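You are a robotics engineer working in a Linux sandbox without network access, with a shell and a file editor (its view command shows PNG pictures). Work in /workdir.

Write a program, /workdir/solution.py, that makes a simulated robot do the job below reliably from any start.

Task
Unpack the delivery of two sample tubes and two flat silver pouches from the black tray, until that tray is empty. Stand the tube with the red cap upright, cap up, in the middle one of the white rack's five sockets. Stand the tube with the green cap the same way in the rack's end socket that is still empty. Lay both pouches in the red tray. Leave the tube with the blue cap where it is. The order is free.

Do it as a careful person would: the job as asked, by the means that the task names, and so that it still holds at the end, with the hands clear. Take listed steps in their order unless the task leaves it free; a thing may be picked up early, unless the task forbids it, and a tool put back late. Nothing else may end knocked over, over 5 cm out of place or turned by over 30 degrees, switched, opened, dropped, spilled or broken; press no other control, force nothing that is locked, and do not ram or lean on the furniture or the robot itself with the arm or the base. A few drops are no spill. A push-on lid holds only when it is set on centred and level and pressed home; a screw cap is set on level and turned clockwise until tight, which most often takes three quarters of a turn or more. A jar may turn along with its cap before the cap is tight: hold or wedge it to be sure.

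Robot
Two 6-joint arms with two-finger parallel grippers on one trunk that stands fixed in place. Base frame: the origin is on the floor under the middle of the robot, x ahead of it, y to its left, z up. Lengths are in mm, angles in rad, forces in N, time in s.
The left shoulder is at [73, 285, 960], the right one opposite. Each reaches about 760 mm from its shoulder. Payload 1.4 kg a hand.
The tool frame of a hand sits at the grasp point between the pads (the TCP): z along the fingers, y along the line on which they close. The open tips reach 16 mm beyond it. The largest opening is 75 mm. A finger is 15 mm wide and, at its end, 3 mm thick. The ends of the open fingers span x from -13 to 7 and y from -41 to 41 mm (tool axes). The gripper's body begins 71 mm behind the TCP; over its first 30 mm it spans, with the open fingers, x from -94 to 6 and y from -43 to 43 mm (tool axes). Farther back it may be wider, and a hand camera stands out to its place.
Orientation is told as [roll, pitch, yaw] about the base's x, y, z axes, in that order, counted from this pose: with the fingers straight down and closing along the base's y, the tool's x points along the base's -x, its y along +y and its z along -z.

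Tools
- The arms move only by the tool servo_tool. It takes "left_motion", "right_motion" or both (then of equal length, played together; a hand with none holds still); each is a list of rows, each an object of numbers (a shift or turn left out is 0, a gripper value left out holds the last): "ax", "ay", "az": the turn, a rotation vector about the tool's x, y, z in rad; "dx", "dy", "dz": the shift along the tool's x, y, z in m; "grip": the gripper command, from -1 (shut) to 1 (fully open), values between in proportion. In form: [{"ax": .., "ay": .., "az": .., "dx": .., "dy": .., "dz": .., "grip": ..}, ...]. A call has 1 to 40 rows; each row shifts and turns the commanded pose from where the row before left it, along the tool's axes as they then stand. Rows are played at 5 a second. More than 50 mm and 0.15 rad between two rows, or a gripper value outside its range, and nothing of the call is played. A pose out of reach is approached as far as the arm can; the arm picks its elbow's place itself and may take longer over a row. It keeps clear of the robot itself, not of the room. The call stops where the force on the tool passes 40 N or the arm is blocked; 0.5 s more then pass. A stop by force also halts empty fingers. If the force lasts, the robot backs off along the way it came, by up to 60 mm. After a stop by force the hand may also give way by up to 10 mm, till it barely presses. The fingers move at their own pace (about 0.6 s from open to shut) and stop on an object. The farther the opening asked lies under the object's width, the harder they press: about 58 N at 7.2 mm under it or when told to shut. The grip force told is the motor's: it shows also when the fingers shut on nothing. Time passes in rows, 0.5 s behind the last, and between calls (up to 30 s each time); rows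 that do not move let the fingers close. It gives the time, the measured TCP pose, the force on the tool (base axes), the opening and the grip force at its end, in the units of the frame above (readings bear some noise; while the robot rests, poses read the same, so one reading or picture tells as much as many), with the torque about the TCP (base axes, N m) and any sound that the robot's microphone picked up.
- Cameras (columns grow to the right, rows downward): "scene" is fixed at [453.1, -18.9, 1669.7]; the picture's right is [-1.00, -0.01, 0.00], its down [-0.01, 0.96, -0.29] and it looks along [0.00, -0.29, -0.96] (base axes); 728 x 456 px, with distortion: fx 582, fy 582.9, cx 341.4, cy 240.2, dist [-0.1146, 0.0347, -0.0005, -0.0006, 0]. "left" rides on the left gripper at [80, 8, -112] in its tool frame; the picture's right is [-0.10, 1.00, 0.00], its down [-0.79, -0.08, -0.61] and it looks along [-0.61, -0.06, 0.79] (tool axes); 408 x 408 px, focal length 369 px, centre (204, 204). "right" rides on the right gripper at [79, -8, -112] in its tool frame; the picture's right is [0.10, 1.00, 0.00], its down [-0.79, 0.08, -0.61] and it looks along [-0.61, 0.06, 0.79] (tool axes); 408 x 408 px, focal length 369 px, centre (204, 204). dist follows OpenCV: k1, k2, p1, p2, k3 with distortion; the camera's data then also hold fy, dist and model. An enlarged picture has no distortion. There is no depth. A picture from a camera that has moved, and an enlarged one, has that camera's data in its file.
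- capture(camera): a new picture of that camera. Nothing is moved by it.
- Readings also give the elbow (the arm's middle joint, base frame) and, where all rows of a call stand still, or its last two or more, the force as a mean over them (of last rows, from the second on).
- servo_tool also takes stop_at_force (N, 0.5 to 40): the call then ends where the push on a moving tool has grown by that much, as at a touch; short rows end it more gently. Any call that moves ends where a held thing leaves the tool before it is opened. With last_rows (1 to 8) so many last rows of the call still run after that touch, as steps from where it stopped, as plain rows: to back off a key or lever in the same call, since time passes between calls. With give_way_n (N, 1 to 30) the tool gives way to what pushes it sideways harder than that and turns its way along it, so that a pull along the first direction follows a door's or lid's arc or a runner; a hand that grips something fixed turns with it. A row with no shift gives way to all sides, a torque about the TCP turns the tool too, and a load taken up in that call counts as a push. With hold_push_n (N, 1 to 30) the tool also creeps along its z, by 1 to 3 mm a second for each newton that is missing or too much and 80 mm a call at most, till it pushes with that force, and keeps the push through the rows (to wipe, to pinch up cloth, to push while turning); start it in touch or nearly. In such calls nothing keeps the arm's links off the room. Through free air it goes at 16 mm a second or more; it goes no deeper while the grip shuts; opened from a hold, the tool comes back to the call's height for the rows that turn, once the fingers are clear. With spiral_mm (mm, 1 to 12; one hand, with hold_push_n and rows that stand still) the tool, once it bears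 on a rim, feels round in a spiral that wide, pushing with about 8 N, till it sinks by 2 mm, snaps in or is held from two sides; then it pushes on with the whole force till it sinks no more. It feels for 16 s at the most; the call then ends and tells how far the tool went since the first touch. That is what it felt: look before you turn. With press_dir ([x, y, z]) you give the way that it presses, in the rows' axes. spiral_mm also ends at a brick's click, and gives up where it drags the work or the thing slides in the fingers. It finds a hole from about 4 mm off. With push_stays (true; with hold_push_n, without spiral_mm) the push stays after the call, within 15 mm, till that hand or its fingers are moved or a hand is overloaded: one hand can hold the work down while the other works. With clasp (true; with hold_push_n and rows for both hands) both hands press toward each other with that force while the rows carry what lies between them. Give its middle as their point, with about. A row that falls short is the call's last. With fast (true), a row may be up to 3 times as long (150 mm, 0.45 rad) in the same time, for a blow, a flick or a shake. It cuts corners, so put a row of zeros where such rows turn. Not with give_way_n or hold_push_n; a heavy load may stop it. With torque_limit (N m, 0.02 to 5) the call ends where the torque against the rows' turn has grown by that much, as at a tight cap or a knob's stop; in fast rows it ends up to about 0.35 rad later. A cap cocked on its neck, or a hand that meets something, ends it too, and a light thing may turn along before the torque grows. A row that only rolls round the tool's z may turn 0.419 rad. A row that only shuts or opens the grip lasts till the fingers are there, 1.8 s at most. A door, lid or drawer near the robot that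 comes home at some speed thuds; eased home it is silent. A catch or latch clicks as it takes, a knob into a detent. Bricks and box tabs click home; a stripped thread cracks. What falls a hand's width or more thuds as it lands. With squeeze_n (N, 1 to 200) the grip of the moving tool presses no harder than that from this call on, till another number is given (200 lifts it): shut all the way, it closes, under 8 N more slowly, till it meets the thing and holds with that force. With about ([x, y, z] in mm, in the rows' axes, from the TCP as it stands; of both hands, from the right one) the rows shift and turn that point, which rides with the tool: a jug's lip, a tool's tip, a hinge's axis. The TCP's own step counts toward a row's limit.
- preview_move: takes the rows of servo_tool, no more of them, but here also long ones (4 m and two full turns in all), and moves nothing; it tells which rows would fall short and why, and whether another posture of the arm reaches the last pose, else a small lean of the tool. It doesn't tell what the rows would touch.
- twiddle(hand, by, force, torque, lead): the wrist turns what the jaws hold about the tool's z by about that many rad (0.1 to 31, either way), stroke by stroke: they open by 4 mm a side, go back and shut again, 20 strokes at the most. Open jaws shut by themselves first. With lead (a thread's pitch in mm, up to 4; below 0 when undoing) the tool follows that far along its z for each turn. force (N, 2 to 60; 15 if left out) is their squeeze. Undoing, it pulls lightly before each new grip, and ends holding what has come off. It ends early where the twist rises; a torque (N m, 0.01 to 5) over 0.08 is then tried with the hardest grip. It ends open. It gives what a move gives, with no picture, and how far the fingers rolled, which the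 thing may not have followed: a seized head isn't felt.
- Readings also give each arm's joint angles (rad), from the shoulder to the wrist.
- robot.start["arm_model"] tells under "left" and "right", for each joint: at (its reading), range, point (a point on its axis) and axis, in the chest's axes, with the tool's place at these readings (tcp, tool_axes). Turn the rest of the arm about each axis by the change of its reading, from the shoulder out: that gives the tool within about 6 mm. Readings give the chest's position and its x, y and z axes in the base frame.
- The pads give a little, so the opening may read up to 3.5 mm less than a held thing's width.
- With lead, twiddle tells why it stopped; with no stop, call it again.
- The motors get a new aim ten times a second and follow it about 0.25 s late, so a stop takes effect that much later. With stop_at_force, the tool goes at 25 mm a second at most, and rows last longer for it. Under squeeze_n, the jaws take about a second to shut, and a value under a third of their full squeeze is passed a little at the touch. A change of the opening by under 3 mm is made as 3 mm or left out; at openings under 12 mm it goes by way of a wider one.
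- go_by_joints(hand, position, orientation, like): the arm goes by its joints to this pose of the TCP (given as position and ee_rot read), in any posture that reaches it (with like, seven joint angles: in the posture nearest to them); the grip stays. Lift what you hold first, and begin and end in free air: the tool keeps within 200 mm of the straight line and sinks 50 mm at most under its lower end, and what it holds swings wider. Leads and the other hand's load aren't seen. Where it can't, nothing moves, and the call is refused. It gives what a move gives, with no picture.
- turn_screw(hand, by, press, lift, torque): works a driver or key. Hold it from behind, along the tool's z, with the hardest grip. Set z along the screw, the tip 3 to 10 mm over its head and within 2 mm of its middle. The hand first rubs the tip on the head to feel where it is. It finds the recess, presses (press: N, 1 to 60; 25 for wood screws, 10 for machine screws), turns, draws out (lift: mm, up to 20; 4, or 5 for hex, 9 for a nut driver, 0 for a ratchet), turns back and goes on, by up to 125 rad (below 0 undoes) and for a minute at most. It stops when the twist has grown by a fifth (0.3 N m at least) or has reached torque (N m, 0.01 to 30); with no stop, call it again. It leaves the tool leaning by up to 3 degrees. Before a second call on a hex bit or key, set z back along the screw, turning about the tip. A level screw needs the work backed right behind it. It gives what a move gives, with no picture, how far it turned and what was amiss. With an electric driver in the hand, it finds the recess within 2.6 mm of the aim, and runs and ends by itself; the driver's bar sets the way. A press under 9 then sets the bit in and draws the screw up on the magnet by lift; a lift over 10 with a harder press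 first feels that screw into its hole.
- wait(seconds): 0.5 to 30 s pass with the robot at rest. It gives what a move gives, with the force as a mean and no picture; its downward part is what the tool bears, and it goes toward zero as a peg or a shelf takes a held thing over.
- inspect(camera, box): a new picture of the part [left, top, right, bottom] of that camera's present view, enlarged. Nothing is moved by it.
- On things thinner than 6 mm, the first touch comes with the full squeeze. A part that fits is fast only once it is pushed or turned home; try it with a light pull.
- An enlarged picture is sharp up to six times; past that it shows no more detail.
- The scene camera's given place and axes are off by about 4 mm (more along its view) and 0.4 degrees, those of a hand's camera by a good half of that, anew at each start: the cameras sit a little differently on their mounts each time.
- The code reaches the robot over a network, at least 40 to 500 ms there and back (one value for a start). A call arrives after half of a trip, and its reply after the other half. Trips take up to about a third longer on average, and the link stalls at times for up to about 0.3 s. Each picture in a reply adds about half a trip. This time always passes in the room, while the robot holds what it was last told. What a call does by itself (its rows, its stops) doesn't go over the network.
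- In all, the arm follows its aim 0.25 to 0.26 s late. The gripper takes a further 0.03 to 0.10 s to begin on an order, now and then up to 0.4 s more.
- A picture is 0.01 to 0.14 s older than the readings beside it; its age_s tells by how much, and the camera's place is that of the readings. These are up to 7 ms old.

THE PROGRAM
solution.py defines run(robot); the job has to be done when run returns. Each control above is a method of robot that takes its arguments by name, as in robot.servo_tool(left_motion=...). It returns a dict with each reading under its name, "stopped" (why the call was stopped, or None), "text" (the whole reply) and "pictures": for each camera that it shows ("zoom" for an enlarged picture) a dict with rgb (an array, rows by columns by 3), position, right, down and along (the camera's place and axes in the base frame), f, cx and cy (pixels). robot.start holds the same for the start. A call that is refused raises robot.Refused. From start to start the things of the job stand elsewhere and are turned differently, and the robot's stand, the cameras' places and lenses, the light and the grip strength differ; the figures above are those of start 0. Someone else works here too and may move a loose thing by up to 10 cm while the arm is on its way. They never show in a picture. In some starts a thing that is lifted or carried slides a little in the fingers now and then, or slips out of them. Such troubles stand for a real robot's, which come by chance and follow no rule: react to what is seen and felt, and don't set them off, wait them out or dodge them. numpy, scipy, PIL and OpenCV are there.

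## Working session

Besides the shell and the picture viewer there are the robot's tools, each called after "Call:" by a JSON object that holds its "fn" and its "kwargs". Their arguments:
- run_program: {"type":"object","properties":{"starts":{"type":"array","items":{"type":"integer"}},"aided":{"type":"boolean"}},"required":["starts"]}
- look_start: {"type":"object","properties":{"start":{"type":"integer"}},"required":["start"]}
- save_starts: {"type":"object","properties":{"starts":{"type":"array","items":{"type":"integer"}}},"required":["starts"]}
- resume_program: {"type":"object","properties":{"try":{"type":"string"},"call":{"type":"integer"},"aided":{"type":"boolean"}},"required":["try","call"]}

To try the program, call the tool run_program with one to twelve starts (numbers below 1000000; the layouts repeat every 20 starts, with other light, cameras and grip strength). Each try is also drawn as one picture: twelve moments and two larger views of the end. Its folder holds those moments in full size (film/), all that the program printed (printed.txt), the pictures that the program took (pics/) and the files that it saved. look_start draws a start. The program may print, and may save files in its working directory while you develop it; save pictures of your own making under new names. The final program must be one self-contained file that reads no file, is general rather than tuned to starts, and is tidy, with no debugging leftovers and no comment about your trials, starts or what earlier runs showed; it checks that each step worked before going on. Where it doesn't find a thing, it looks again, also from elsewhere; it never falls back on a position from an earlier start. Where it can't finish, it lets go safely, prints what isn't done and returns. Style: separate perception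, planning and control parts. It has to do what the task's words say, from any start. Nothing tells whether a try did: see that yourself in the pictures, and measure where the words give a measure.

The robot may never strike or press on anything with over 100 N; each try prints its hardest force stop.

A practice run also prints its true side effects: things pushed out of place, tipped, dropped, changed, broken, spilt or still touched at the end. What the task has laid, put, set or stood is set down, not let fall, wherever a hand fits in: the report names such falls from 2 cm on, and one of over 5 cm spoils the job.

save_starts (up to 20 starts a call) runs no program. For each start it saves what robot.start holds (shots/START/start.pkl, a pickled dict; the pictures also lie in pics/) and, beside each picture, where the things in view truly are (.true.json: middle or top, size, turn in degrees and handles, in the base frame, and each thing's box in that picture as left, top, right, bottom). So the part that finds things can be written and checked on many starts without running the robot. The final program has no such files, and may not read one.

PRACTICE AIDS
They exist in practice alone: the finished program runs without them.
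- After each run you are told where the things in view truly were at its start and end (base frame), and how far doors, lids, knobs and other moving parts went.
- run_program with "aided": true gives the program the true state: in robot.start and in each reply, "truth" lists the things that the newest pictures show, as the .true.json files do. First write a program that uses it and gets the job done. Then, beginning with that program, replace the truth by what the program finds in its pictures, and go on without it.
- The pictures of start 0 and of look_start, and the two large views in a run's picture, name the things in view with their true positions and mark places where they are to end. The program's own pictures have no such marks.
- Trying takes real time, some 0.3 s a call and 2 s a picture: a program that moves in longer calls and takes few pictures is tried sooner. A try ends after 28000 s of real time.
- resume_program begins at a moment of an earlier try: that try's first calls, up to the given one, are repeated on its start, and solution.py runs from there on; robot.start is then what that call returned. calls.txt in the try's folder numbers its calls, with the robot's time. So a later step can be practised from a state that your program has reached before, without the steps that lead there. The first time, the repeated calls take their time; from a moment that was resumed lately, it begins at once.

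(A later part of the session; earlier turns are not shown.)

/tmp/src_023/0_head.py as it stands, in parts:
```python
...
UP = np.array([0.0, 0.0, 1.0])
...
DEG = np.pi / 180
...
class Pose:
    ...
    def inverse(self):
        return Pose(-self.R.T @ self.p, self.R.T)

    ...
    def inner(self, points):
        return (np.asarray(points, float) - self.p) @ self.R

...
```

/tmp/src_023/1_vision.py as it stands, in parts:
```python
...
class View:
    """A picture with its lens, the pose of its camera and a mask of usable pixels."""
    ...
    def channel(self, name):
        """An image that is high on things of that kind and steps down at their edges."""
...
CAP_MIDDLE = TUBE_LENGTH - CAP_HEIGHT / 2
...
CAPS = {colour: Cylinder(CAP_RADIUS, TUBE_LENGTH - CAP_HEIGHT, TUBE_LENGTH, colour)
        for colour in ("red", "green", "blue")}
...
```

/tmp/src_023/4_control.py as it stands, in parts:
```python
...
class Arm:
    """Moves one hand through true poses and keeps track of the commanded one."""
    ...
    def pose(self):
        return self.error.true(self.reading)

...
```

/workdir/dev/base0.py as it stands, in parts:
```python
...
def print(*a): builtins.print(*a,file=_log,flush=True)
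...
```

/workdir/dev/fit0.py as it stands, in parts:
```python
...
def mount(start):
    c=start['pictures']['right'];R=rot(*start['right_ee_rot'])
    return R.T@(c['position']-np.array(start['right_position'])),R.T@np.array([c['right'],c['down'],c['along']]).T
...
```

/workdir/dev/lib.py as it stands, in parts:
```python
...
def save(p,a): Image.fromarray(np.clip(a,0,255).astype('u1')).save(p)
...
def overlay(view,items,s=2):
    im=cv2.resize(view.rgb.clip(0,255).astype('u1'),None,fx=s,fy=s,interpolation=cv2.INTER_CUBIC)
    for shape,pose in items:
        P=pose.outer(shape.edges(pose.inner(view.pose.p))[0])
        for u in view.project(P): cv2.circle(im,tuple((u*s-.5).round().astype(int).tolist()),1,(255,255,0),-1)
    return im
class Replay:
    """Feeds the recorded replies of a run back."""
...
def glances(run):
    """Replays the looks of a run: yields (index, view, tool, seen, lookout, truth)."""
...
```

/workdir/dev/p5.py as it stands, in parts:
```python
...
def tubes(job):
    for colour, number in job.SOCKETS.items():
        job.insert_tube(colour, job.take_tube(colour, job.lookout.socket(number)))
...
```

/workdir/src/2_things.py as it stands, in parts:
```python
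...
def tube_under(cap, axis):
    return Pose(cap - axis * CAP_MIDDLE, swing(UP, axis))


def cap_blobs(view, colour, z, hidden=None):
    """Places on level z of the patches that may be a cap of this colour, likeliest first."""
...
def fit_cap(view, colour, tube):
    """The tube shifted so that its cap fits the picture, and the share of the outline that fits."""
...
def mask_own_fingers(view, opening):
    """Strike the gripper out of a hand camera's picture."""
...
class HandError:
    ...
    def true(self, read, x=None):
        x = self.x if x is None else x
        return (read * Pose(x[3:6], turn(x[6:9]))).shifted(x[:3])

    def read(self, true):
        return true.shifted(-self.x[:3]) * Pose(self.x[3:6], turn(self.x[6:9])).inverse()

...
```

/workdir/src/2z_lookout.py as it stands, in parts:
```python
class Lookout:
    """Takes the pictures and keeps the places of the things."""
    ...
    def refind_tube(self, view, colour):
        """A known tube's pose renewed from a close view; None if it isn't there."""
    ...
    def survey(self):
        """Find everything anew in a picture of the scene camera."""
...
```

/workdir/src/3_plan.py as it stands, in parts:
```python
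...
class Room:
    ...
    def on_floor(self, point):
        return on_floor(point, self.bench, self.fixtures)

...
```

Call:
{"fn": "run_program", "kwargs": {"starts": [0,1,4,5,6,9], "aided": true}}

```text
start 0: the program ran to its end; ended at 366 s after 209 calls; force stops 0; side effects: none; picture: runs/023_start0/film.png
truly, at the start (base frame, mm): suspension tube middle [600.0, -410.0, 786.0], turned 0.0 degrees; tube rack third socket top [540.0, -300.0, 745.0], turned 0.0 degrees; suspension tube middle [480.0, -410.0, 786.0], turned 0.0 degrees; tube rack fifth socket top [620.0, -300.0, 745.0], turned 0.0 degrees; sample pouch middle [475.0, -550.0, 750.0]; tested tray middle [508.0, -150.0, 755.0], turned 94.0 degrees; sample pouch middle [605.0, -550.0, 750.0]; particle sizer power switch middle [485.0, 60.0, 820.0], turned to 7.0 degrees (shut -7.0, open 7.0); suspension tube middle [460.0, -300.0, 787.0], turned 0.0 degrees; waste hose middle [405.0, 66.0, 641.0]; tube rack middle [540.0, -300.0, 760.0], turned 0.0 degrees; accessory tray middle [540.0, -500.0, 754.0], turned 0.0 degrees; supply hose middle [382.0, 175.0, 609.0]
truly, at the end (base frame, mm): suspension tube middle [539.0, -299.0, 787.0], turned -91.0 degrees; tube rack third socket top [540.0, -299.0, 745.0], turned 0.0 degrees; suspension tube middle [507.0, -340.0, 751.0], turned 90.0 degrees; tube rack fifth socket top [620.0, -299.0, 745.0], turned 0.0 degrees; sample pouch middle [475.0, -550.0, 750.0]; tested tray middle [508.0, -150.0, 755.0], turned 94.0 degrees; sample pouch middle [605.0, -550.0, 750.0]; particle sizer power switch middle [485.0, 60.0, 820.0], turned to 7.0 degrees (shut -7.0, open 7.0); suspension tube middle [460.0, -299.0,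 787.0], turned 0.0 degrees; accessory tray middle [540.0, -501.0, 754.0], turned 0.0 degrees; waste hose middle [405.0, 66.0, 641.0]; tube rack middle [540.0, -299.0, 760.0], turned 0.0 degrees
truly, parts that move: particle sizer power switch turns from -7 (shut) to 7 (open) degrees: 7 at the start, 7 to 7 on the way, 7 at the end
Setback: the tube with the green cap isn't in the hand
Setback: there is no way to grip the tube with the green cap
Setback: there is no way to grip the tube with the green cap
Setback: there is no way to grip the tube with the green cap
Setback: the tube with the red cap isn't in the hand
Setback: there is no way to grip the tube with the green cap
Setback: there is no way to grip the tube with the green cap
Setback: there is no way to grip the tube with the green cap
Setback: there is no way to grip the tube with the green cap
Not in place: the tube with the green cap

start 1: the program ran to its end; ended at 313 s after 155 calls; force stops 0; side effects: none; picture: runs/023_start1/film.png
truly, at the start (base frame, mm): suspension tube middle [600.0, -360.0, 786.0], turned 0.0 degrees; tube rack third socket top [540.0, -250.0, 745.0], turned 0.0 degrees; suspension tube middle [480.0, -360.0, 786.0], turned 0.0 degrees; tube rack fifth socket top [620.0, -250.0, 745.0], turned 0.0 degrees; sample pouch middle [475.0, -500.0, 750.0]; tested tray middle [543.0, -127.0, 755.0], turned 5.0 degrees; sample pouch middle [605.0, -500.0, 750.0]; suspension tube middle [460.0, -250.0, 787.0], turned 0.0 degrees; accessory tray middle [540.0, -450.0, 754.0], turned 0.0 degrees; particle sizer power switch middle [485.0, 110.0, 820.0], turned to 7.0 degrees (shut -7.0, open 7.0); tube rack middle [540.0, -250.0, 760.0], turned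 0.0 degrees; waste hose middle [405.0, 116.0, 641.0]; supply hose middle [382.0, 225.0, 609.0]; computer mouse middle [620.0, -730.0, 759.0], turned -70.0 degrees; particle sizer bath lid middle [521.0, 238.0, 1197.0], turned to -0.0 degrees (shut 0.0, open 95.0)
truly, at the end (base frame, mm): suspension tube middle [541.0, -249.0, 787.0], turned 103.0 degrees; suspension tube middle [622.0, -251.0, 787.0], turned -176.0 degrees; sample pouch middle [480.0, -498.0, 750.0]; tested tray middle [543.0, -127.0, 755.0], turned 5.0 degrees; sample pouch middle [610.0, -500.0, 749.0]; particle sizer power switch middle [485.0, 110.0, 820.0], turned to 7.0 degrees (shut -7.0, open 7.0); suspension tube middle [460.0, -250.0, 787.0], turned 0.0 degrees; accessory tray middle [547.0, -448.0, 754.0], turned -1.0 degrees; waste hose middle [405.0, 116.0, 641.0]; particle sizer bath lid middle [521.0, 238.0, 1197.0], turned to -0.0 degrees (shut 0.0, open 95.0)
truly, parts that move: particle sizer power switch turns from -7 (shut) to 7 (open) degrees: 7 at the start, 7 to 7 on the way, 7 at the end; particle sizer bath lid turns from 0 (shut) to 95 (open) degrees: -0 at the start, -0 to -0 on the way, -0 at the end
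Setback: the tube with the green cap isn't in the hand
Setback: the tube with the red cap isn't in the hand
All is unpacked.

start 4: the program ran to its end; ended at 459 s after 206 calls; force stops 0; side effects: none; picture: runs/023_start4/film.png
truly, at the start (base frame, mm): suspension tube middle [600.0, -410.0, 786.0], turned 0.0 degrees; tube rack third socket top [540.0, -300.0, 745.0], turned 0.0 degrees; suspension tube middle [480.0, -410.0, 786.0], turned 0.0 degrees; tube rack fifth socket top [620.0, -300.0, 745.0], turned 0.0 degrees; sample pouch middle [475.0, -550.0, 750.0]; tested tray middle [558.0, -160.0, 755.0], turned -85.0 degrees; sample pouch middle [605.0, -550.0, 750.0]; suspension tube middle [460.0, -300.0, 787.0], turned 0.0 degrees; particle sizer power switch middle [485.0, 60.0, 820.0], turned to 7.0 degrees (shut -7.0, open 7.0); tube rack middle [540.0, -300.0, 760.0], turned 0.0 degrees; waste hose middle [405.0, 66.0, 641.0]; accessory tray middle [540.0, -500.0, 754.0], turned 0.0 degrees; supply hose middle [382.0, 175.0, 609.0]; particle sizer bath lid middle [521.0, 188.0, 1197.0], turned to -0.0 degrees (shut 0.0, open 95.0)
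truly, at the end (base frame, mm): suspension tube middle [487.0, -406.0, 786.0], turned -169.0 degrees; tube rack third socket top [540.0, -299.0, 745.0], turned 0.0 degrees; suspension tube middle [621.0, -298.0, 787.0], turned -176.0 degrees; tube rack fifth socket top [620.0, -299.0, 745.0], turned 0.0 degrees; sample pouch middle [473.0, -552.0, 750.0]; tested tray middle [558.0, -160.0, 755.0], turned -85.0 degrees; sample pouch middle [603.0, -551.0, 750.0]; suspension tube middle [460.0, -300.0, 787.0], turned 1.0 degrees; particle sizer power switch middle [485.0, 60.0, 820.0], turned to 7.0 degrees (shut -7.0, open 7.0); accessory tray middle [538.0, -502.0, 754.0], turned 0.0 degrees; particle sizer bath lid middle [521.0, 188.0, 1197.0], turned to -0.0 degrees (shut 0.0, open 95.0); tube rack middle [540.0, -299.0, 760.0], turned 0.0 degrees; waste hose middle [405.0, 66.0, 641.0]
truly, parts that move: particle sizer power switch turns from -7 (shut) to 7 (open) degrees: 7 at the start, 7 to 7 on the way, 7 at the end; particle sizer bath lid turns from 0 (shut) to 95 (open) degrees: -0 at the start, -0 to -0 on the way, -0 at the end
Setback: the tube with the green cap isn't in the hand
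Setback: the tube with the red cap isn't in the hand
Setback: the tube with the red cap isn't where it was expected
Setback: the tube with the red cap isn't where it was expected
Setback: the tube with the red cap isn't where it was expected
Setback: the tube with the red cap isn't where it was expected
Setback: the tube with the red cap isn't where it was expected
Setback: the tube with the red cap isn't where it was expected
Setback: the tube with the red cap isn't where it was expected
Not in place: the tube with the red cap

start 5: the program ran to its end; ended at 522 s after 295 calls; force stops 0; side effects: none; picture: runs/023_start5/film.png
truly, at the start (base frame, mm): suspension tube middle [550.0, -410.0, 786.0], turned 0.0 degrees; tube rack third socket top [490.0, -300.0, 745.0], turned 0.0 degrees; suspension tube middle [430.0, -410.0, 786.0], turned 0.0 degrees; tube rack fifth socket top [570.0, -300.0, 745.0], turned 0.0 degrees; sample pouch middle [425.0, -550.0, 750.0]; tested tray middle [487.0, -155.0, 755.0], turned -163.0 degrees; sample pouch middle [555.0, -550.0, 750.0]; particle sizer drain key middle [352.0, 105.0, 925.0], slid to -0.0 (shut 0.0, open 3.0); particle sizer power switch middle [435.0, 60.0, 820.0], turned to 7.0 degrees (shut -7.0, open 7.0); suspension tube middle [410.0, -300.0, 787.0], turned 0.0 degrees; accessory tray middle [490.0, -500.0, 754.0], turned 0.0 degrees; tube rack middle [490.0, -300.0, 760.0], turned 0.0 degrees; waste hose middle [355.0, 66.0, 641.0]; supply hose middle [332.0, 175.0, 609.0]
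truly, at the end (base frame, mm): suspension tube middle [487.0, -298.0, 787.0], turned 166.0 degrees; tube rack third socket top [490.0, -299.0, 745.0], turned 0.0 degrees; suspension tube middle [571.0, -296.0, 787.0], turned 102.0 degrees; tube rack fifth socket top [570.0, -298.0, 745.0], turned 0.0 degrees; sample pouch middle [430.0, -549.0, 749.0]; tested tray middle [487.0, -155.0, 755.0], turned -163.0 degrees; sample pouch middle [560.0, -551.0, 749.0]; particle sizer drain key middle [352.0, 105.0, 925.0], slid to -0.0 (shut 0.0, open 3.0); particle sizer power switch middle [435.0, 60.0, 820.0], turned to 7.0 degrees (shut -7.0, open 7.0); suspension tube middle [410.0, -299.0, 787.0], turned 0.0 degrees; accessory tray middle [497.0, -500.0, 754.0], turned -1.0 degrees; tube rack middle [490.0, -299.0, 760.0], turned 0.0 degrees; waste hose middle [355.0, 66.0, 641.0]; supply hose middle [332.0, 175.0, 609.0]
truly, parts that move: particle sizer drain key slides from 0 (shut) to 3 (open) mm: -0 at the start, -0 to -0 on the way, -0 at the end; particle sizer power switch turns from -7 (shut) to 7 (open) degrees: 7 at the start, 7 to 7 on the way, 7 at the end; hot plate heat dial turns from 0 (shut) to 180 (open) degrees: 0 at the start, 0 to 0 on the way, 0 at the end
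Setback: the tube with the green cap isn't in the hand
Setback: the tube with the green cap isn't in the hand
Setback: the tube with the green cap isn't in the hand
Setback: the tube with the red cap isn't where it was expected
Setback: the tube with the red cap isn't in the hand
All is unpacked.

start 6: the program ran to its end; ended at 264 s after 155 calls; force stops 0; side effects: none; picture: runs/023_start6/film.png
truly, at the start (base frame, mm): suspension tube middle [550.0, -460.0, 786.0], turned 0.0 degrees; tube rack third socket top [490.0, -350.0, 745.0], turned 0.0 degrees; suspension tube middle [430.0, -460.0, 786.0], turned 0.0 degrees; tube rack fifth socket top [570.0, -350.0, 745.0], turned 0.0 degrees; sample pouch middle [425.0, -600.0, 750.0]; tested tray middle [461.0, -185.0, 755.0], turned -178.0 degrees; sample pouch middle [555.0, -600.0, 750.0]; particle sizer cell door middle [369.0, 372.0, 962.0], turned to -0.0 degrees (shut 0.0, open 100.0); suspension tube middle [410.0, -350.0, 787.0], turned 0.0 degrees; particle sizer run key middle [352.0, 96.0, 925.0], slid to -0.0 (shut 0.0, open 3.0); tube rack middle [490.0, -350.0, 760.0], turned 0.0 degrees; particle sizer bath lid middle [471.0, 138.0, 1197.0], turned to -0.0 degrees (shut 0.0, open 95.0); particle sizer drain key middle [352.0, 55.0, 925.0], slid to -0.0 (shut 0.0, open 3.0); accessory tray middle [490.0, -550.0, 754.0], turned 0.0 degrees; particle sizer power switch middle [435.0, 10.0, 820.0], turned to 7.0 degrees (shut -7.0, open 7.0)
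truly, at the end (base frame, mm): suspension tube middle [493.0, -351.0, 787.0], turned -100.0 degrees; tube rack third socket top [490.0, -350.0, 745.0], turned 0.0 degrees; suspension tube middle [573.0, -349.0, 787.0], turned -85.0 degrees; tube rack fifth socket top [570.0, -350.0, 745.0], turned 0.0 degrees; sample pouch middle [430.0, -600.0, 749.0]; tested tray middle [461.0, -185.0, 755.0], turned -178.0 degrees; sample pouch middle [556.0, -600.0, 750.0]; particle sizer cell door middle [369.0, 372.0, 962.0], turned to -0.0 degrees (shut 0.0, open 100.0); particle sizer run key middle [352.0, 96.0, 925.0], slid to -0.0 (shut 0.0, open 3.0); suspension tube middle [410.0, -350.0, 787.0], turned 0.0 degrees; particle sizer bath lid middle [471.0, 138.0, 1197.0], turned to -0.0 degrees (shut 0.0, open 95.0); particle sizer drain key middle [352.0, 55.0, 925.0], slid to -0.0 (shut 0.0, open 3.0); accessory tray middle [496.0, -550.0, 754.0], turned -1.0 degrees; tube rack middle [490.0, -350.0, 760.0], turned 0.0 degrees; particle sizer power switch middle [435.0, 10.0, 820.0], turned to 7.0 degrees (shut -7.0, open 7.0)
truly, parts that move: particle sizer cell door turns from 0 (shut) to 100 (open) degrees: -0 at the start, -0 to -0 on the way, -0 at the end; particle sizer run key slides from 0 (shut) to 3 (open) mm: -0 at the start, -0 to -0 on the way, -0 at the end; particle sizer bath lid turns from 0 (shut) to 95 (open) degrees: -0 at the start, -0 to -0 on the way, -0 at the end; particle sizer drain key slides from 0 (shut) to 3 (open) mm: -0 at the start, -0 to -0 on the way, -0 at the end; particle sizer power switch turns from -7 (shut) to 7 (open) degrees: 7 at the start, 7 to 7 on the way, 7 at the end
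Setback: the tube with the green cap isn't in the hand
Setback: out of reach
Setback: the tube with the red cap isn't in the hand
All is unpacked.

start 9: the program ran to its end; ended at 240 s after 131 calls; force stops 0; side effects: none; picture: runs/023_start9/film.png
truly, at the start (base frame, mm): suspension tube middle [600.0, -360.0, 786.0], turned 0.0 degrees; tube rack third socket top [540.0, -250.0, 745.0], turned 0.0 degrees; suspension tube middle [480.0, -360.0, 786.0], turned 0.0 degrees; tube rack fifth socket top [620.0, -250.0, 745.0], turned 0.0 degrees; sample pouch middle [475.0, -500.0, 750.0]; tested tray middle [476.0, -104.0, 755.0], turned 90.0 degrees; sample pouch middle [605.0, -500.0, 750.0]; suspension tube middle [460.0, -250.0, 787.0], turned 0.0 degrees; particle sizer power switch middle [485.0, 110.0, 820.0], turned to 7.0 degrees (shut -7.0, open 7.0); tube rack middle [540.0, -250.0, 760.0], turned 0.0 degrees; accessory tray middle [540.0, -450.0, 754.0], turned 0.0 degrees; waste hose middle [405.0, 116.0, 641.0]; particle sizer bath lid middle [521.0, 238.0, 1197.0], turned to -0.0 degrees (shut 0.0, open 95.0); supply hose middle [382.0, 225.0, 609.0]
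truly, at the end (base frame, mm): suspension tube middle [543.0, -245.0, 787.0], turned -125.0 degrees; tube rack third socket top [540.0, -247.0, 745.0], turned 2.0 degrees; suspension tube middle [621.0, -243.0, 787.0], turned 143.0 degrees; tube rack fifth socket top [620.0, -245.0, 745.0], turned 2.0 degrees; sample pouch middle [482.0, -503.0, 749.0]; tested tray middle [476.0, -104.0, 755.0], turned 90.0 degrees; sample pouch middle [606.0, -502.0, 750.0]; particle sizer power switch middle [485.0, 110.0, 820.0], turned to 7.0 degrees (shut -7.0, open 7.0); suspension tube middle [460.0, -249.0, 787.0], turned 2.0 degrees; accessory tray middle [540.0, -450.0, 754.0], turned -1.0 degrees; particle sizer bath lid middle [521.0, 238.0, 1197.0], turned to -0.0 degrees (shut 0.0, open 95.0); waste hose middle [405.0, 116.0, 641.0]
truly, parts that move: particle sizer power switch turns from -7 (shut) to 7 (open) degrees: 7 at the start, 7 to 7 on the way, 7 at the end; particle sizer bath lid turns from 0 (shut) to 95 (open) degrees: -0 at the start, -0 to -0 on the way, -0 at the end
Setback: the tube with the green cap isn't in the hand
Setback: the tube with the red cap isn't in the hand
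All is unpacked.
```

```bash
cd /workdir; dev/tl.sh 023_start4 023_start0; grep -n "cap red\|glance\|examined" runs/023_start4/log.txt | sed -n '/#13[0-9]\]/,$p' | cut -c1-220 | head -30
```

```text
== 023_start4

#5 plan s[1.0]w21 DROP green 1.18 |#16 T: cap isn't in the hand w0
#25 EX <[ 625 -337 745] z[57 -5 0 ]> G gap=-1 opening=46 [-43 -0 36]> #27c0.15 |#30 at fallen [ 6 -0 3] |#34 resting hand_for_level spot=[ 490 -430 737] heading=73 |#38 rests <[ 480 -471 750] z[16 54 0]> [ 490 -430 737]
#48 EX <[ 483 -474 749] z[14 55 0 ]> G gap=4 opening=46 [ 49 0 -28]> |#53 at fallen [ 1 -1 1] s[0.6]w21 s[0.53]w21 |#57 resting hand_for_upright spot=[ 486 -407 737] heading=-116 s[0.52]w21 |#61 rests <[ 487 -407 735] z[-0 -0 57]> [ 486 -407 737]
#71 EX <[ 485 -412 737] z[ 0 0 57]>
#71 plan s[1.0]w21 s[1.0]w21 s[1.0]w21 |IN
#91 plan s[1.0]w21 DROP red 0.69 |#102 T: cap isn't in the hand w0
#111 EX <[ 502 -413 749] z[-57 0 0 ]> G gap=4 opening=46 [ 49 0 -28]> #113c0.73 |#116 at fallen [-0, 0, 0] s[0.47]w21 s[1.0]w21 |#120 resting hand_for_upright spot=[ 487 -407 737] heading=-116 s[0.5]w21 |#124 rests <[ 486 -409 736] z[ 0 0 57]> [ 487 -407 737]
#134 EX <[ 486 -410 737] z[ 0 0 57]>
#134 plan |#136 T: where it was expected w75
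#145 EX <[ 486 -411 737] z[ 0 0 57]>
#145 plan |#147 T: where it was expected w75
#157 EX <[ 486 -411 737] z[ 0 0 57]>
#157 plan |#159 T: where it was expected w75
#168 EX <[ 486 -411 737] z[ 0 0 57]>
#168 plan |#170 T: where it was expected w75
#179 EX <[ 486 -411 737] z[ 0 0 57]>
#179 plan |#181 T: where it was expected w75
#190 EX <[ 486 -411 737] z[ 0 0 57]>
#190 plan |#192 T: where it was expected w75
#201 EX <[ 486 -411 737] z[ 0 0 57]>
#201 plan |#203 T: where it was expected w75
== 023_start0

#5 plan s[0.88]w21 DROP green 0.83 |#16 T: cap isn't in the hand w0
#25 EX <[ 628 -345 757] z[-57 0 0 ]> |#25 T:ube with the green cap w75
#34 EX <[ 628 -345 757] z[-57 0 0 ]> |#34 T:ube with the green cap w75
#43 EX <[ 628 -344 757] z[-57 0 0 ]> |#43 T:ube with the green cap w75
#46 plan s[1.0]w21 DROP red 0.41 |#57 T: cap isn't in the hand w1
#66 EX <[ 543 -388 761] z[-57 -5 0 ]> G gap=0 opening=46 [ 49 -0 -28]> #68c0.85 |#71 at fallen [0, 0, -0] s[0.94]w21 s[0.98]w21 |#75 resting hand_for_upright spot=[ 473 -456 749] heading=-122 s[0.75]w21 |#79 rests <[ 474 -457 752] z[-0 -0 57]> [ 473 -456 749]
#89 EX <[ 476 -459 749] z[ 0 0 57]>
#89 plan s[1.0]w22 s[1.0]w21 s[1.0]w21 |IN
#131 EX <[ 627 -345 757] z[-57 0 0 ]> |#131 T:ube with the green cap w75
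#156 EX <[ 477 -353 789] z[ 52 5 -23]> |#156 T:ube with the green cap w75
#181 EX <[ 628 -345 757] z[-57 0 0 ]> |#181 T:ube with the green cap w75
#206 EX <[ 473 -325 757] z[ 55 -14 0 ]> |#206 T:ube with the green cap w75
243:[296s #130] glance good=True x=[-0.8 -4.4 -3.3  0.6  0.6  1.8] r=[1.1 0.5 1.1] seen={black tray:(0.98, 106), red tray:(0.29, 17), rack:(0.80, 49)}
245:[300s #132] glance good=True x=[-2.3 -2.6 -3.5  0.6  0.4  1.7] r=[ 1.1 -0.7  1.3] seen={black tray:(0.97, 112), red tray:(0.00, 0), rack:(0.89, 166)}
247:[305s #134] glance good=True x=[-7.7 -4.4  4.   0.8  0.7  1.8] r=[1.1 1.4 1.2] seen={black tray:(0.88, 70), red tray:(0.84, 19), rack:(0.80, 160)}
248:[305s #134] examined tube=<[ 486.5 -410.9  737.6] yaw0.0 z[ 0.   0.  57.3]>
251:[309s #136] glance good=True x=[-6.  -5.7  3.5  0.7  0.8  1.9] r=[1.5 1.5 1. ] seen={black tray:(1.00, 53), red tray:(0.00, 0), rack:(0.75, 115)}
252:[309s #136]    cap red tube=[ 489.2 -412.9  737.9] share=0.48
256:[315s #139]    cap red tube=[ 486.7 -410.7  737.5] share=1.00
262:[320s #141] glance good=True x=[-1.9 -6.1  1.4  0.6  1.   1.7] r=[1.3 1.3 0.9] seen={black tray:(0.99, 105), red tray:(0.33, 15), rack:(0.81, 62)}
264:[323s #143] glance good=True x=[-1.9 -2.7 -2.4  0.8  0.8  1.6] r=[ 1.5 -0.6  1.3] seen={black tray:(0.91, 110), red tray:(0.00, 0), rack:(0.85, 166)}
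266:[328s #145] glance good=True x=[-7.1 -4.5  4.4  1.   1.   1.7] r=[1.2 1.5 1.2] seen={black tray:(0.89, 70), red tray:(0.89, 18), rack:(0.78, 162)}
267:[328s #145] examined tube=<[ 486.7 -411.3  737.6] yaw0.0 z[ 0.   0.  57.3]>
270:[333s #147] glance good=True x=[-5.5 -6.1  3.6  0.9  1.1  1.8] r=[1.6 1.6 1. ] seen={black tray:(1.00, 57), red tray:(0.00, 0), rack:(0.75, 118)}
271:[333s #147]    cap red tube=[ 489.3 -414.6  737.8] share=0.46
276:[340s #151]    cap red tube=[ 486.6 -410.6  737.5] share=1.00
282:[345s #153] glance good=True x=[-10.7  -5.4   3.6   1.    0.9   2. ] r=[1.3 0.4 1.4] seen={black tray:(0.97, 104), red tray:(0.23, 13), rack:(0.65, 63)}
284:[348s #155] glance good=True x=[-2.8 -4.6 -2.8  1.3  1.5  2. ] r=[ 1.  -0.4  1.2] seen={black tray:(0.96, 95), red tray:(1.00, 1), rack:(0.87, 173)}
286:[354s #157] glance good=True x=[-6.  -5.3  4.2  1.4  1.6  2. ] r=[1.1 1.5 1.2] seen={black tray:(0.90, 69), red tray:(0.79, 19), rack:(0.79, 166)}
287:[354s #157] examined tube=<[ 486.2 -411.9  737.6] yaw0.0 z[ 0.   0.  57.3]>
290:[358s #159] glance good=True x=[-5.5 -6.8  4.1  1.4  1.6  2.1] r=[1.6 1.6 1. ] seen={black tray:(0.98, 49), red tray:(0.00, 0), rack:(0.73, 114)}
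291:[358s #159]    cap red tube=[ 489.4 -412.9  737.8] share=0.48
295:[364s #162]    cap red tube=[ 486.7 -410.6  737.5] share=1.00
301:[369s #164] glance good=True x=[-10.6  -5.9   3.2   1.5   1.5   2.3] r=[1.2 0.3 1.4] seen={black tray:(0.97, 105), red tray:(0.23, 13), rack:(0.74, 64)}
303:[373s #166] glance good=True x=[-2.7 -5.1 -2.8  1.8  2.   2.2] r=[ 1.1 -0.5  1.2] seen={black tray:(0.98, 97), red tray:(1.00, 1), rack:(0.87, 173)}
305:[378s #168] glance good=True x=[-5.7 -5.5  4.7  1.8  2.1  2.2] r=[1.2 1.4 1.2] seen={black tray:(0.94, 69), red tray:(0.73, 15), rack:(0.78, 165)}
306:[378s #168] examined tube=<[ 486.3 -411.9  737.6] yaw0.0 z[ 0.   0.  57.3]>
309:[382s #170] glance good=True x=[-5.2 -7.1  4.4  1.8  2.1  2.3] r=[1.6 1.6 1. ] seen={black tray:(1.00, 47), red tray:(0.00, 0), rack:(0.74, 113)}
310:[382s #170]    cap red tube=[ 489.3 -412.8  737.8] share=0.48
314:[388s #173]    cap red tube=[ 486.6 -410.6  737.5] share=1.00
320:[393s #175] glance good=True x=[-1.4 -7.5  1.7  1.7  2.2  2.1] r=[1.3 1.3 0.8] seen={black tray:(0.99, 103), red tray:(0.38, 13), rack:(0.84, 66)}
322:[396s #177] glance good=True x=[-2.8 -4.3 -1.4  1.8  2.   2.1] r=[ 1.3 -0.5  1.3] seen={black tray:(0.92, 113), red tray:(0.00, 0), rack:(0.80, 167)}
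```

```bash
cd /workdir; cat > /tmp/t16.py <<'Q'
exec(open('/workdir/dev/lib.py').read())
def note(*a,**k): pass
run=sys.argv[1]; want=[int(a) for a in sys.argv[3:]]; colour=sys.argv[2]; ims=[]
for i,v,tool,seen,lk,truth in glances(run):
    if i in want:
        caps=cap_blobs(v,colour,lk.bench+82.5); print(i,caps)
        t,sh=fit_cap(v,colour,Pose(on_floor(caps[0],lk.bench,lk.fixtures))); print(t.p,sh)
        im=overlay(v,[(CAPS[colour],t)],2); im[cv2.resize(v.usable,None,fx=2,fy=2)==0]//=2
        ims.append(im); ch=cv2.resize((v.channel(colour)*100+128).clip(0,255).astype('u1'),None,fx=2,fy=2); ims.append(np.dstack([ch]*3))
    if i>max(want): break
save('/tmp/m.png',np.hstack(ims))
Q
python3 /tmp/t16.py 023_start4 red 136
```

```text
136 [array([ 487.5 , -408.99,  816.08])]
[ 487.15 -408.85  737.89] 1.0
```

View /tmp/m.png

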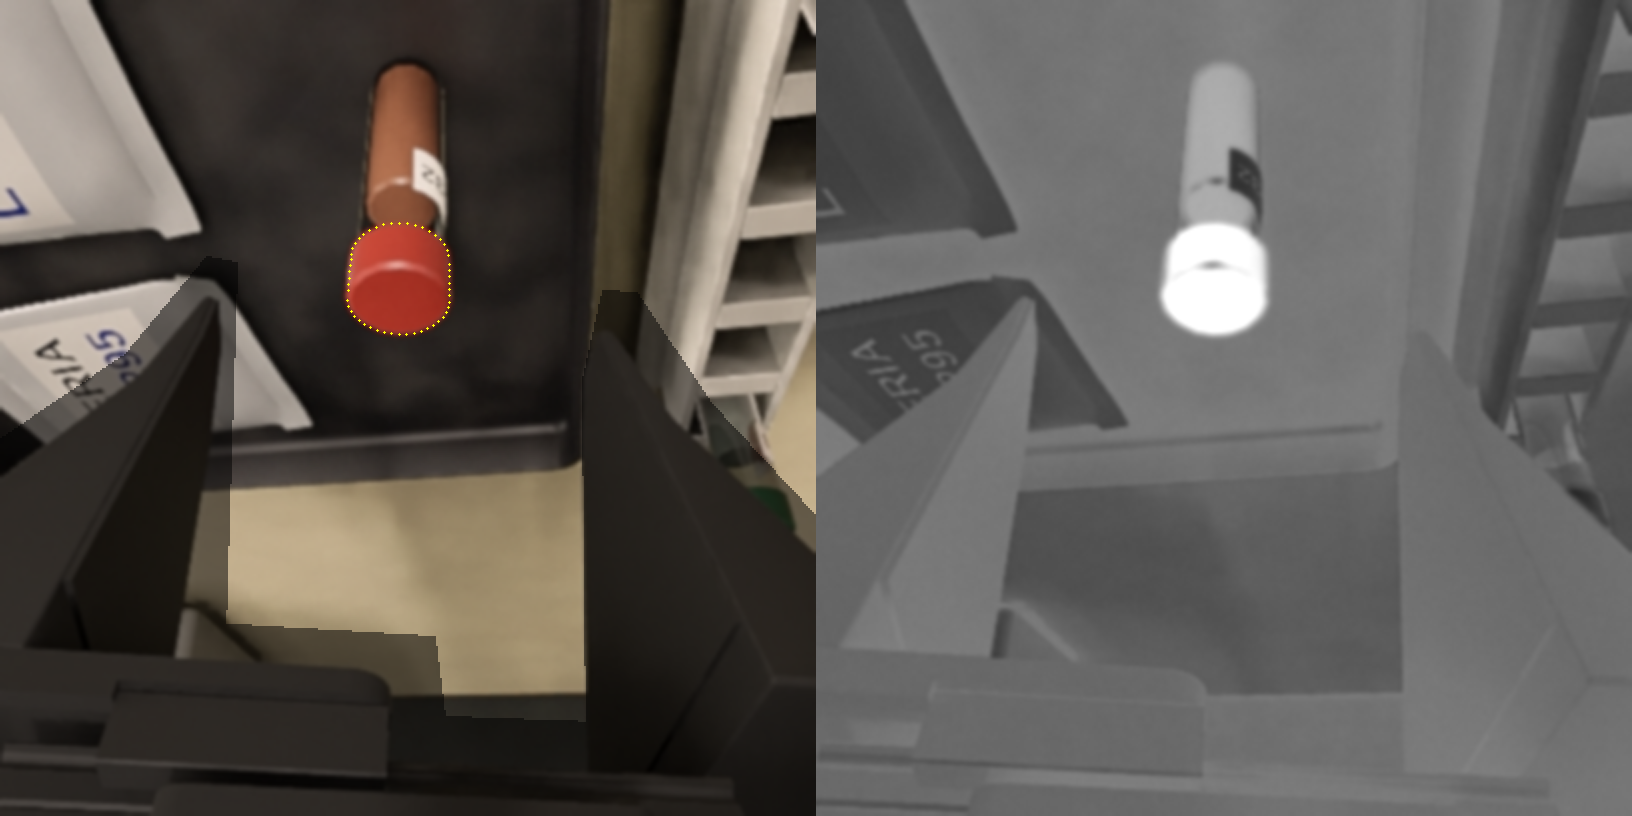

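```bash
cd /workdir; cat > /tmp/t17.py <<'Q'
exec(open('/workdir/dev/lib.py').read())
def note(*a,**k): print(*a,k) if a[0].strip()=='cap' and SHOW else None
SHOW=False
r=Replay('023_start4'); c=r.calls; arm=Arm(r,'right'); lk=Lookout(r,arm)
i=[k for k,x in enumerate(c) if x[0]=='capture' and x[1]['camera']=='scene']
for k in (i[0],max(j for j in i if j<136)):
    v=View(c[k][2]['pictures']['scene']); lk.scene=lambda: v; lk.survey()
SHOW=True
v=View(c[136][2]['pictures']['right']); mask_own_fingers(v,75); read=v.pose*lk.mount.inverse()
arm.error.x=np.r_[-6,-5.7,3.5,.7,.8,1.9,np.array([1.5,1.5,1])*DEG]; v.pose=arm.error.true(read)*lk.mount
lk.tubes['red']=Pose(np.array([486.5,-410.9,737.6])); lk.refind_tube(v,'red')
ims=[]
for dz in (0,-4,4,8,12):
    p=cap_blobs(v,'red',737.6+dz+CAP_MIDDLE)[0]; t,sh=fit_cap(v,'red',tube_under(p,UP)); print(dz,t.p,sh,v.pose.inner(p)[2])
    ims.append(overlay(v,[(CAPS['red'],t)],4)[380:740,620:980])
save('/tmp/m.png',np.hstack(ims))
Q
python3 /tmp/t17.py; grep -n "cap red\|glance" runs/023_start4/log.txt | sed -n 1,14p | cut -c1-200
```

```text
   cap red {'tube': array([ 489.27, -412.91,  737.88]), 'share': np.float64(0.4807692307692308)}
0 [ 489.27 -412.91  737.88] 0.4807692307692308 184.91918275533368
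-4 [ 492.7  -413.36  733.76] 0.4423076923076923 190.4258446525505
4 [ 485.53 -412.57  742.19] 0.5961538461538461 179.41252085811684
8 [ 481.85 -412.36  746.23] 1.0 173.90585896090005
12 [ 479.53 -411.89  748.63] 1.0 168.39919706368326
3:[6s #3]    cap red tube=[ 600.5 -414.1  737.5] share=1.00
9:[14s #5] glance good=True x=[-0.7 -2.2 -3.4  0.4 -1.   0.8] r=[1.7 0.6 1. ] seen={black tray:(1.00, 44), red tray:(0.99, 52), rack:(0.97, 270)}
12:[18s #7] glance good=True x=[-0.9 -1.  -5.4  1.1 -1.7 -0.3] r=[0.99, 0.78, 0.98] seen={black tray:(1.00, 46), red tray:(0.00, 0), rack:(0.65, 161)}
15:[21s #9] glance good=True x=[-0.8 -1.4 -5.2  1.1 -1.7 -0.1] r=[1.  0.7 1. ] seen={black tray:(1.00, 45), red tray:(0.00, 0), rack:(0.57, 84)}
19:[26s #12] glance good=True x=[-0.7 -1.4 -5.4  1.2 -1.6 -0.1] r=[0.98, 0.67, 0.97] seen={black tray:(1.00, 58), red tray:(0.00, 0), rack:(0.58, 72)}
28:[35s #16] glance good=True x=[-0.1 -2.6 -5.6  1.6 -1.8 -0.3] r=[1.1 0.7 1. ] seen={black tray:(1.00, 15), red tray:(1.00, 7), rack:(1.00, 12)}
32:[42s #19]    cap red tube=[ 600.5 -414.5  737.5] share=1.00
38:[49s #21] glance good=True x=[ 0.  -2.5 -6.4  1.4 -2.  -0. ] r=[1.1 0.7 1.1] seen={black tray:(0.93, 27), red tray:(0.66, 9), rack:(0.88, 95)}
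40:[52s #23] glance good=True x=[ 0.7 -5.4 -6.9  1.4 -0.4  0.7] r=[0.66, -0.55, 0.7] seen={black tray:(1.00, 30), red tray:(0.00, 0), rack:(1.00, 85)}
42:[58s #25] glance good=True x=[-2.2 -0.7 -8.   0.4  0.1  1.5] r=[1.  0.9 1.4] seen={black tray:(0.86, 18), red tray:(1.00, 13), rack:(0.84, 98)}
46:[65s #27] glance good=False x=[-2.2 -0.7 -8.   0.4  0.1  1.5] r=[1.  0.9 1.4] seen={black tray:(1.00, 11), red tray:(0.00, 0), rack:(1.00, 11)}
53:[75s #32] glance good=False x=[-2.2 -0.7 -8.   0.4  0.1  1.5] r=[1.  0.9 1.4] seen={black tray:(0.84, 14), red tray:(0.00, 0), rack:(0.37, 31)}
59:[78s #34] glance good=True x=[-0.7 -2.5 -8.7 -0.1  0.3  1.6] r=[0.94, -0.01, 0.31] seen={black tray:(0.79, 14), red tray:(0.00, 0), rack:(0.67, 25)}
64:[86s #36] glance good=True x=[-1.8 -2.2 -6.4 -0.2  0.3  1.6] r=[0.1 1.7 1.3] seen={black tray:(1.00, 5), red tray:(1.00, 16), rack:(0.81, 151)}
```

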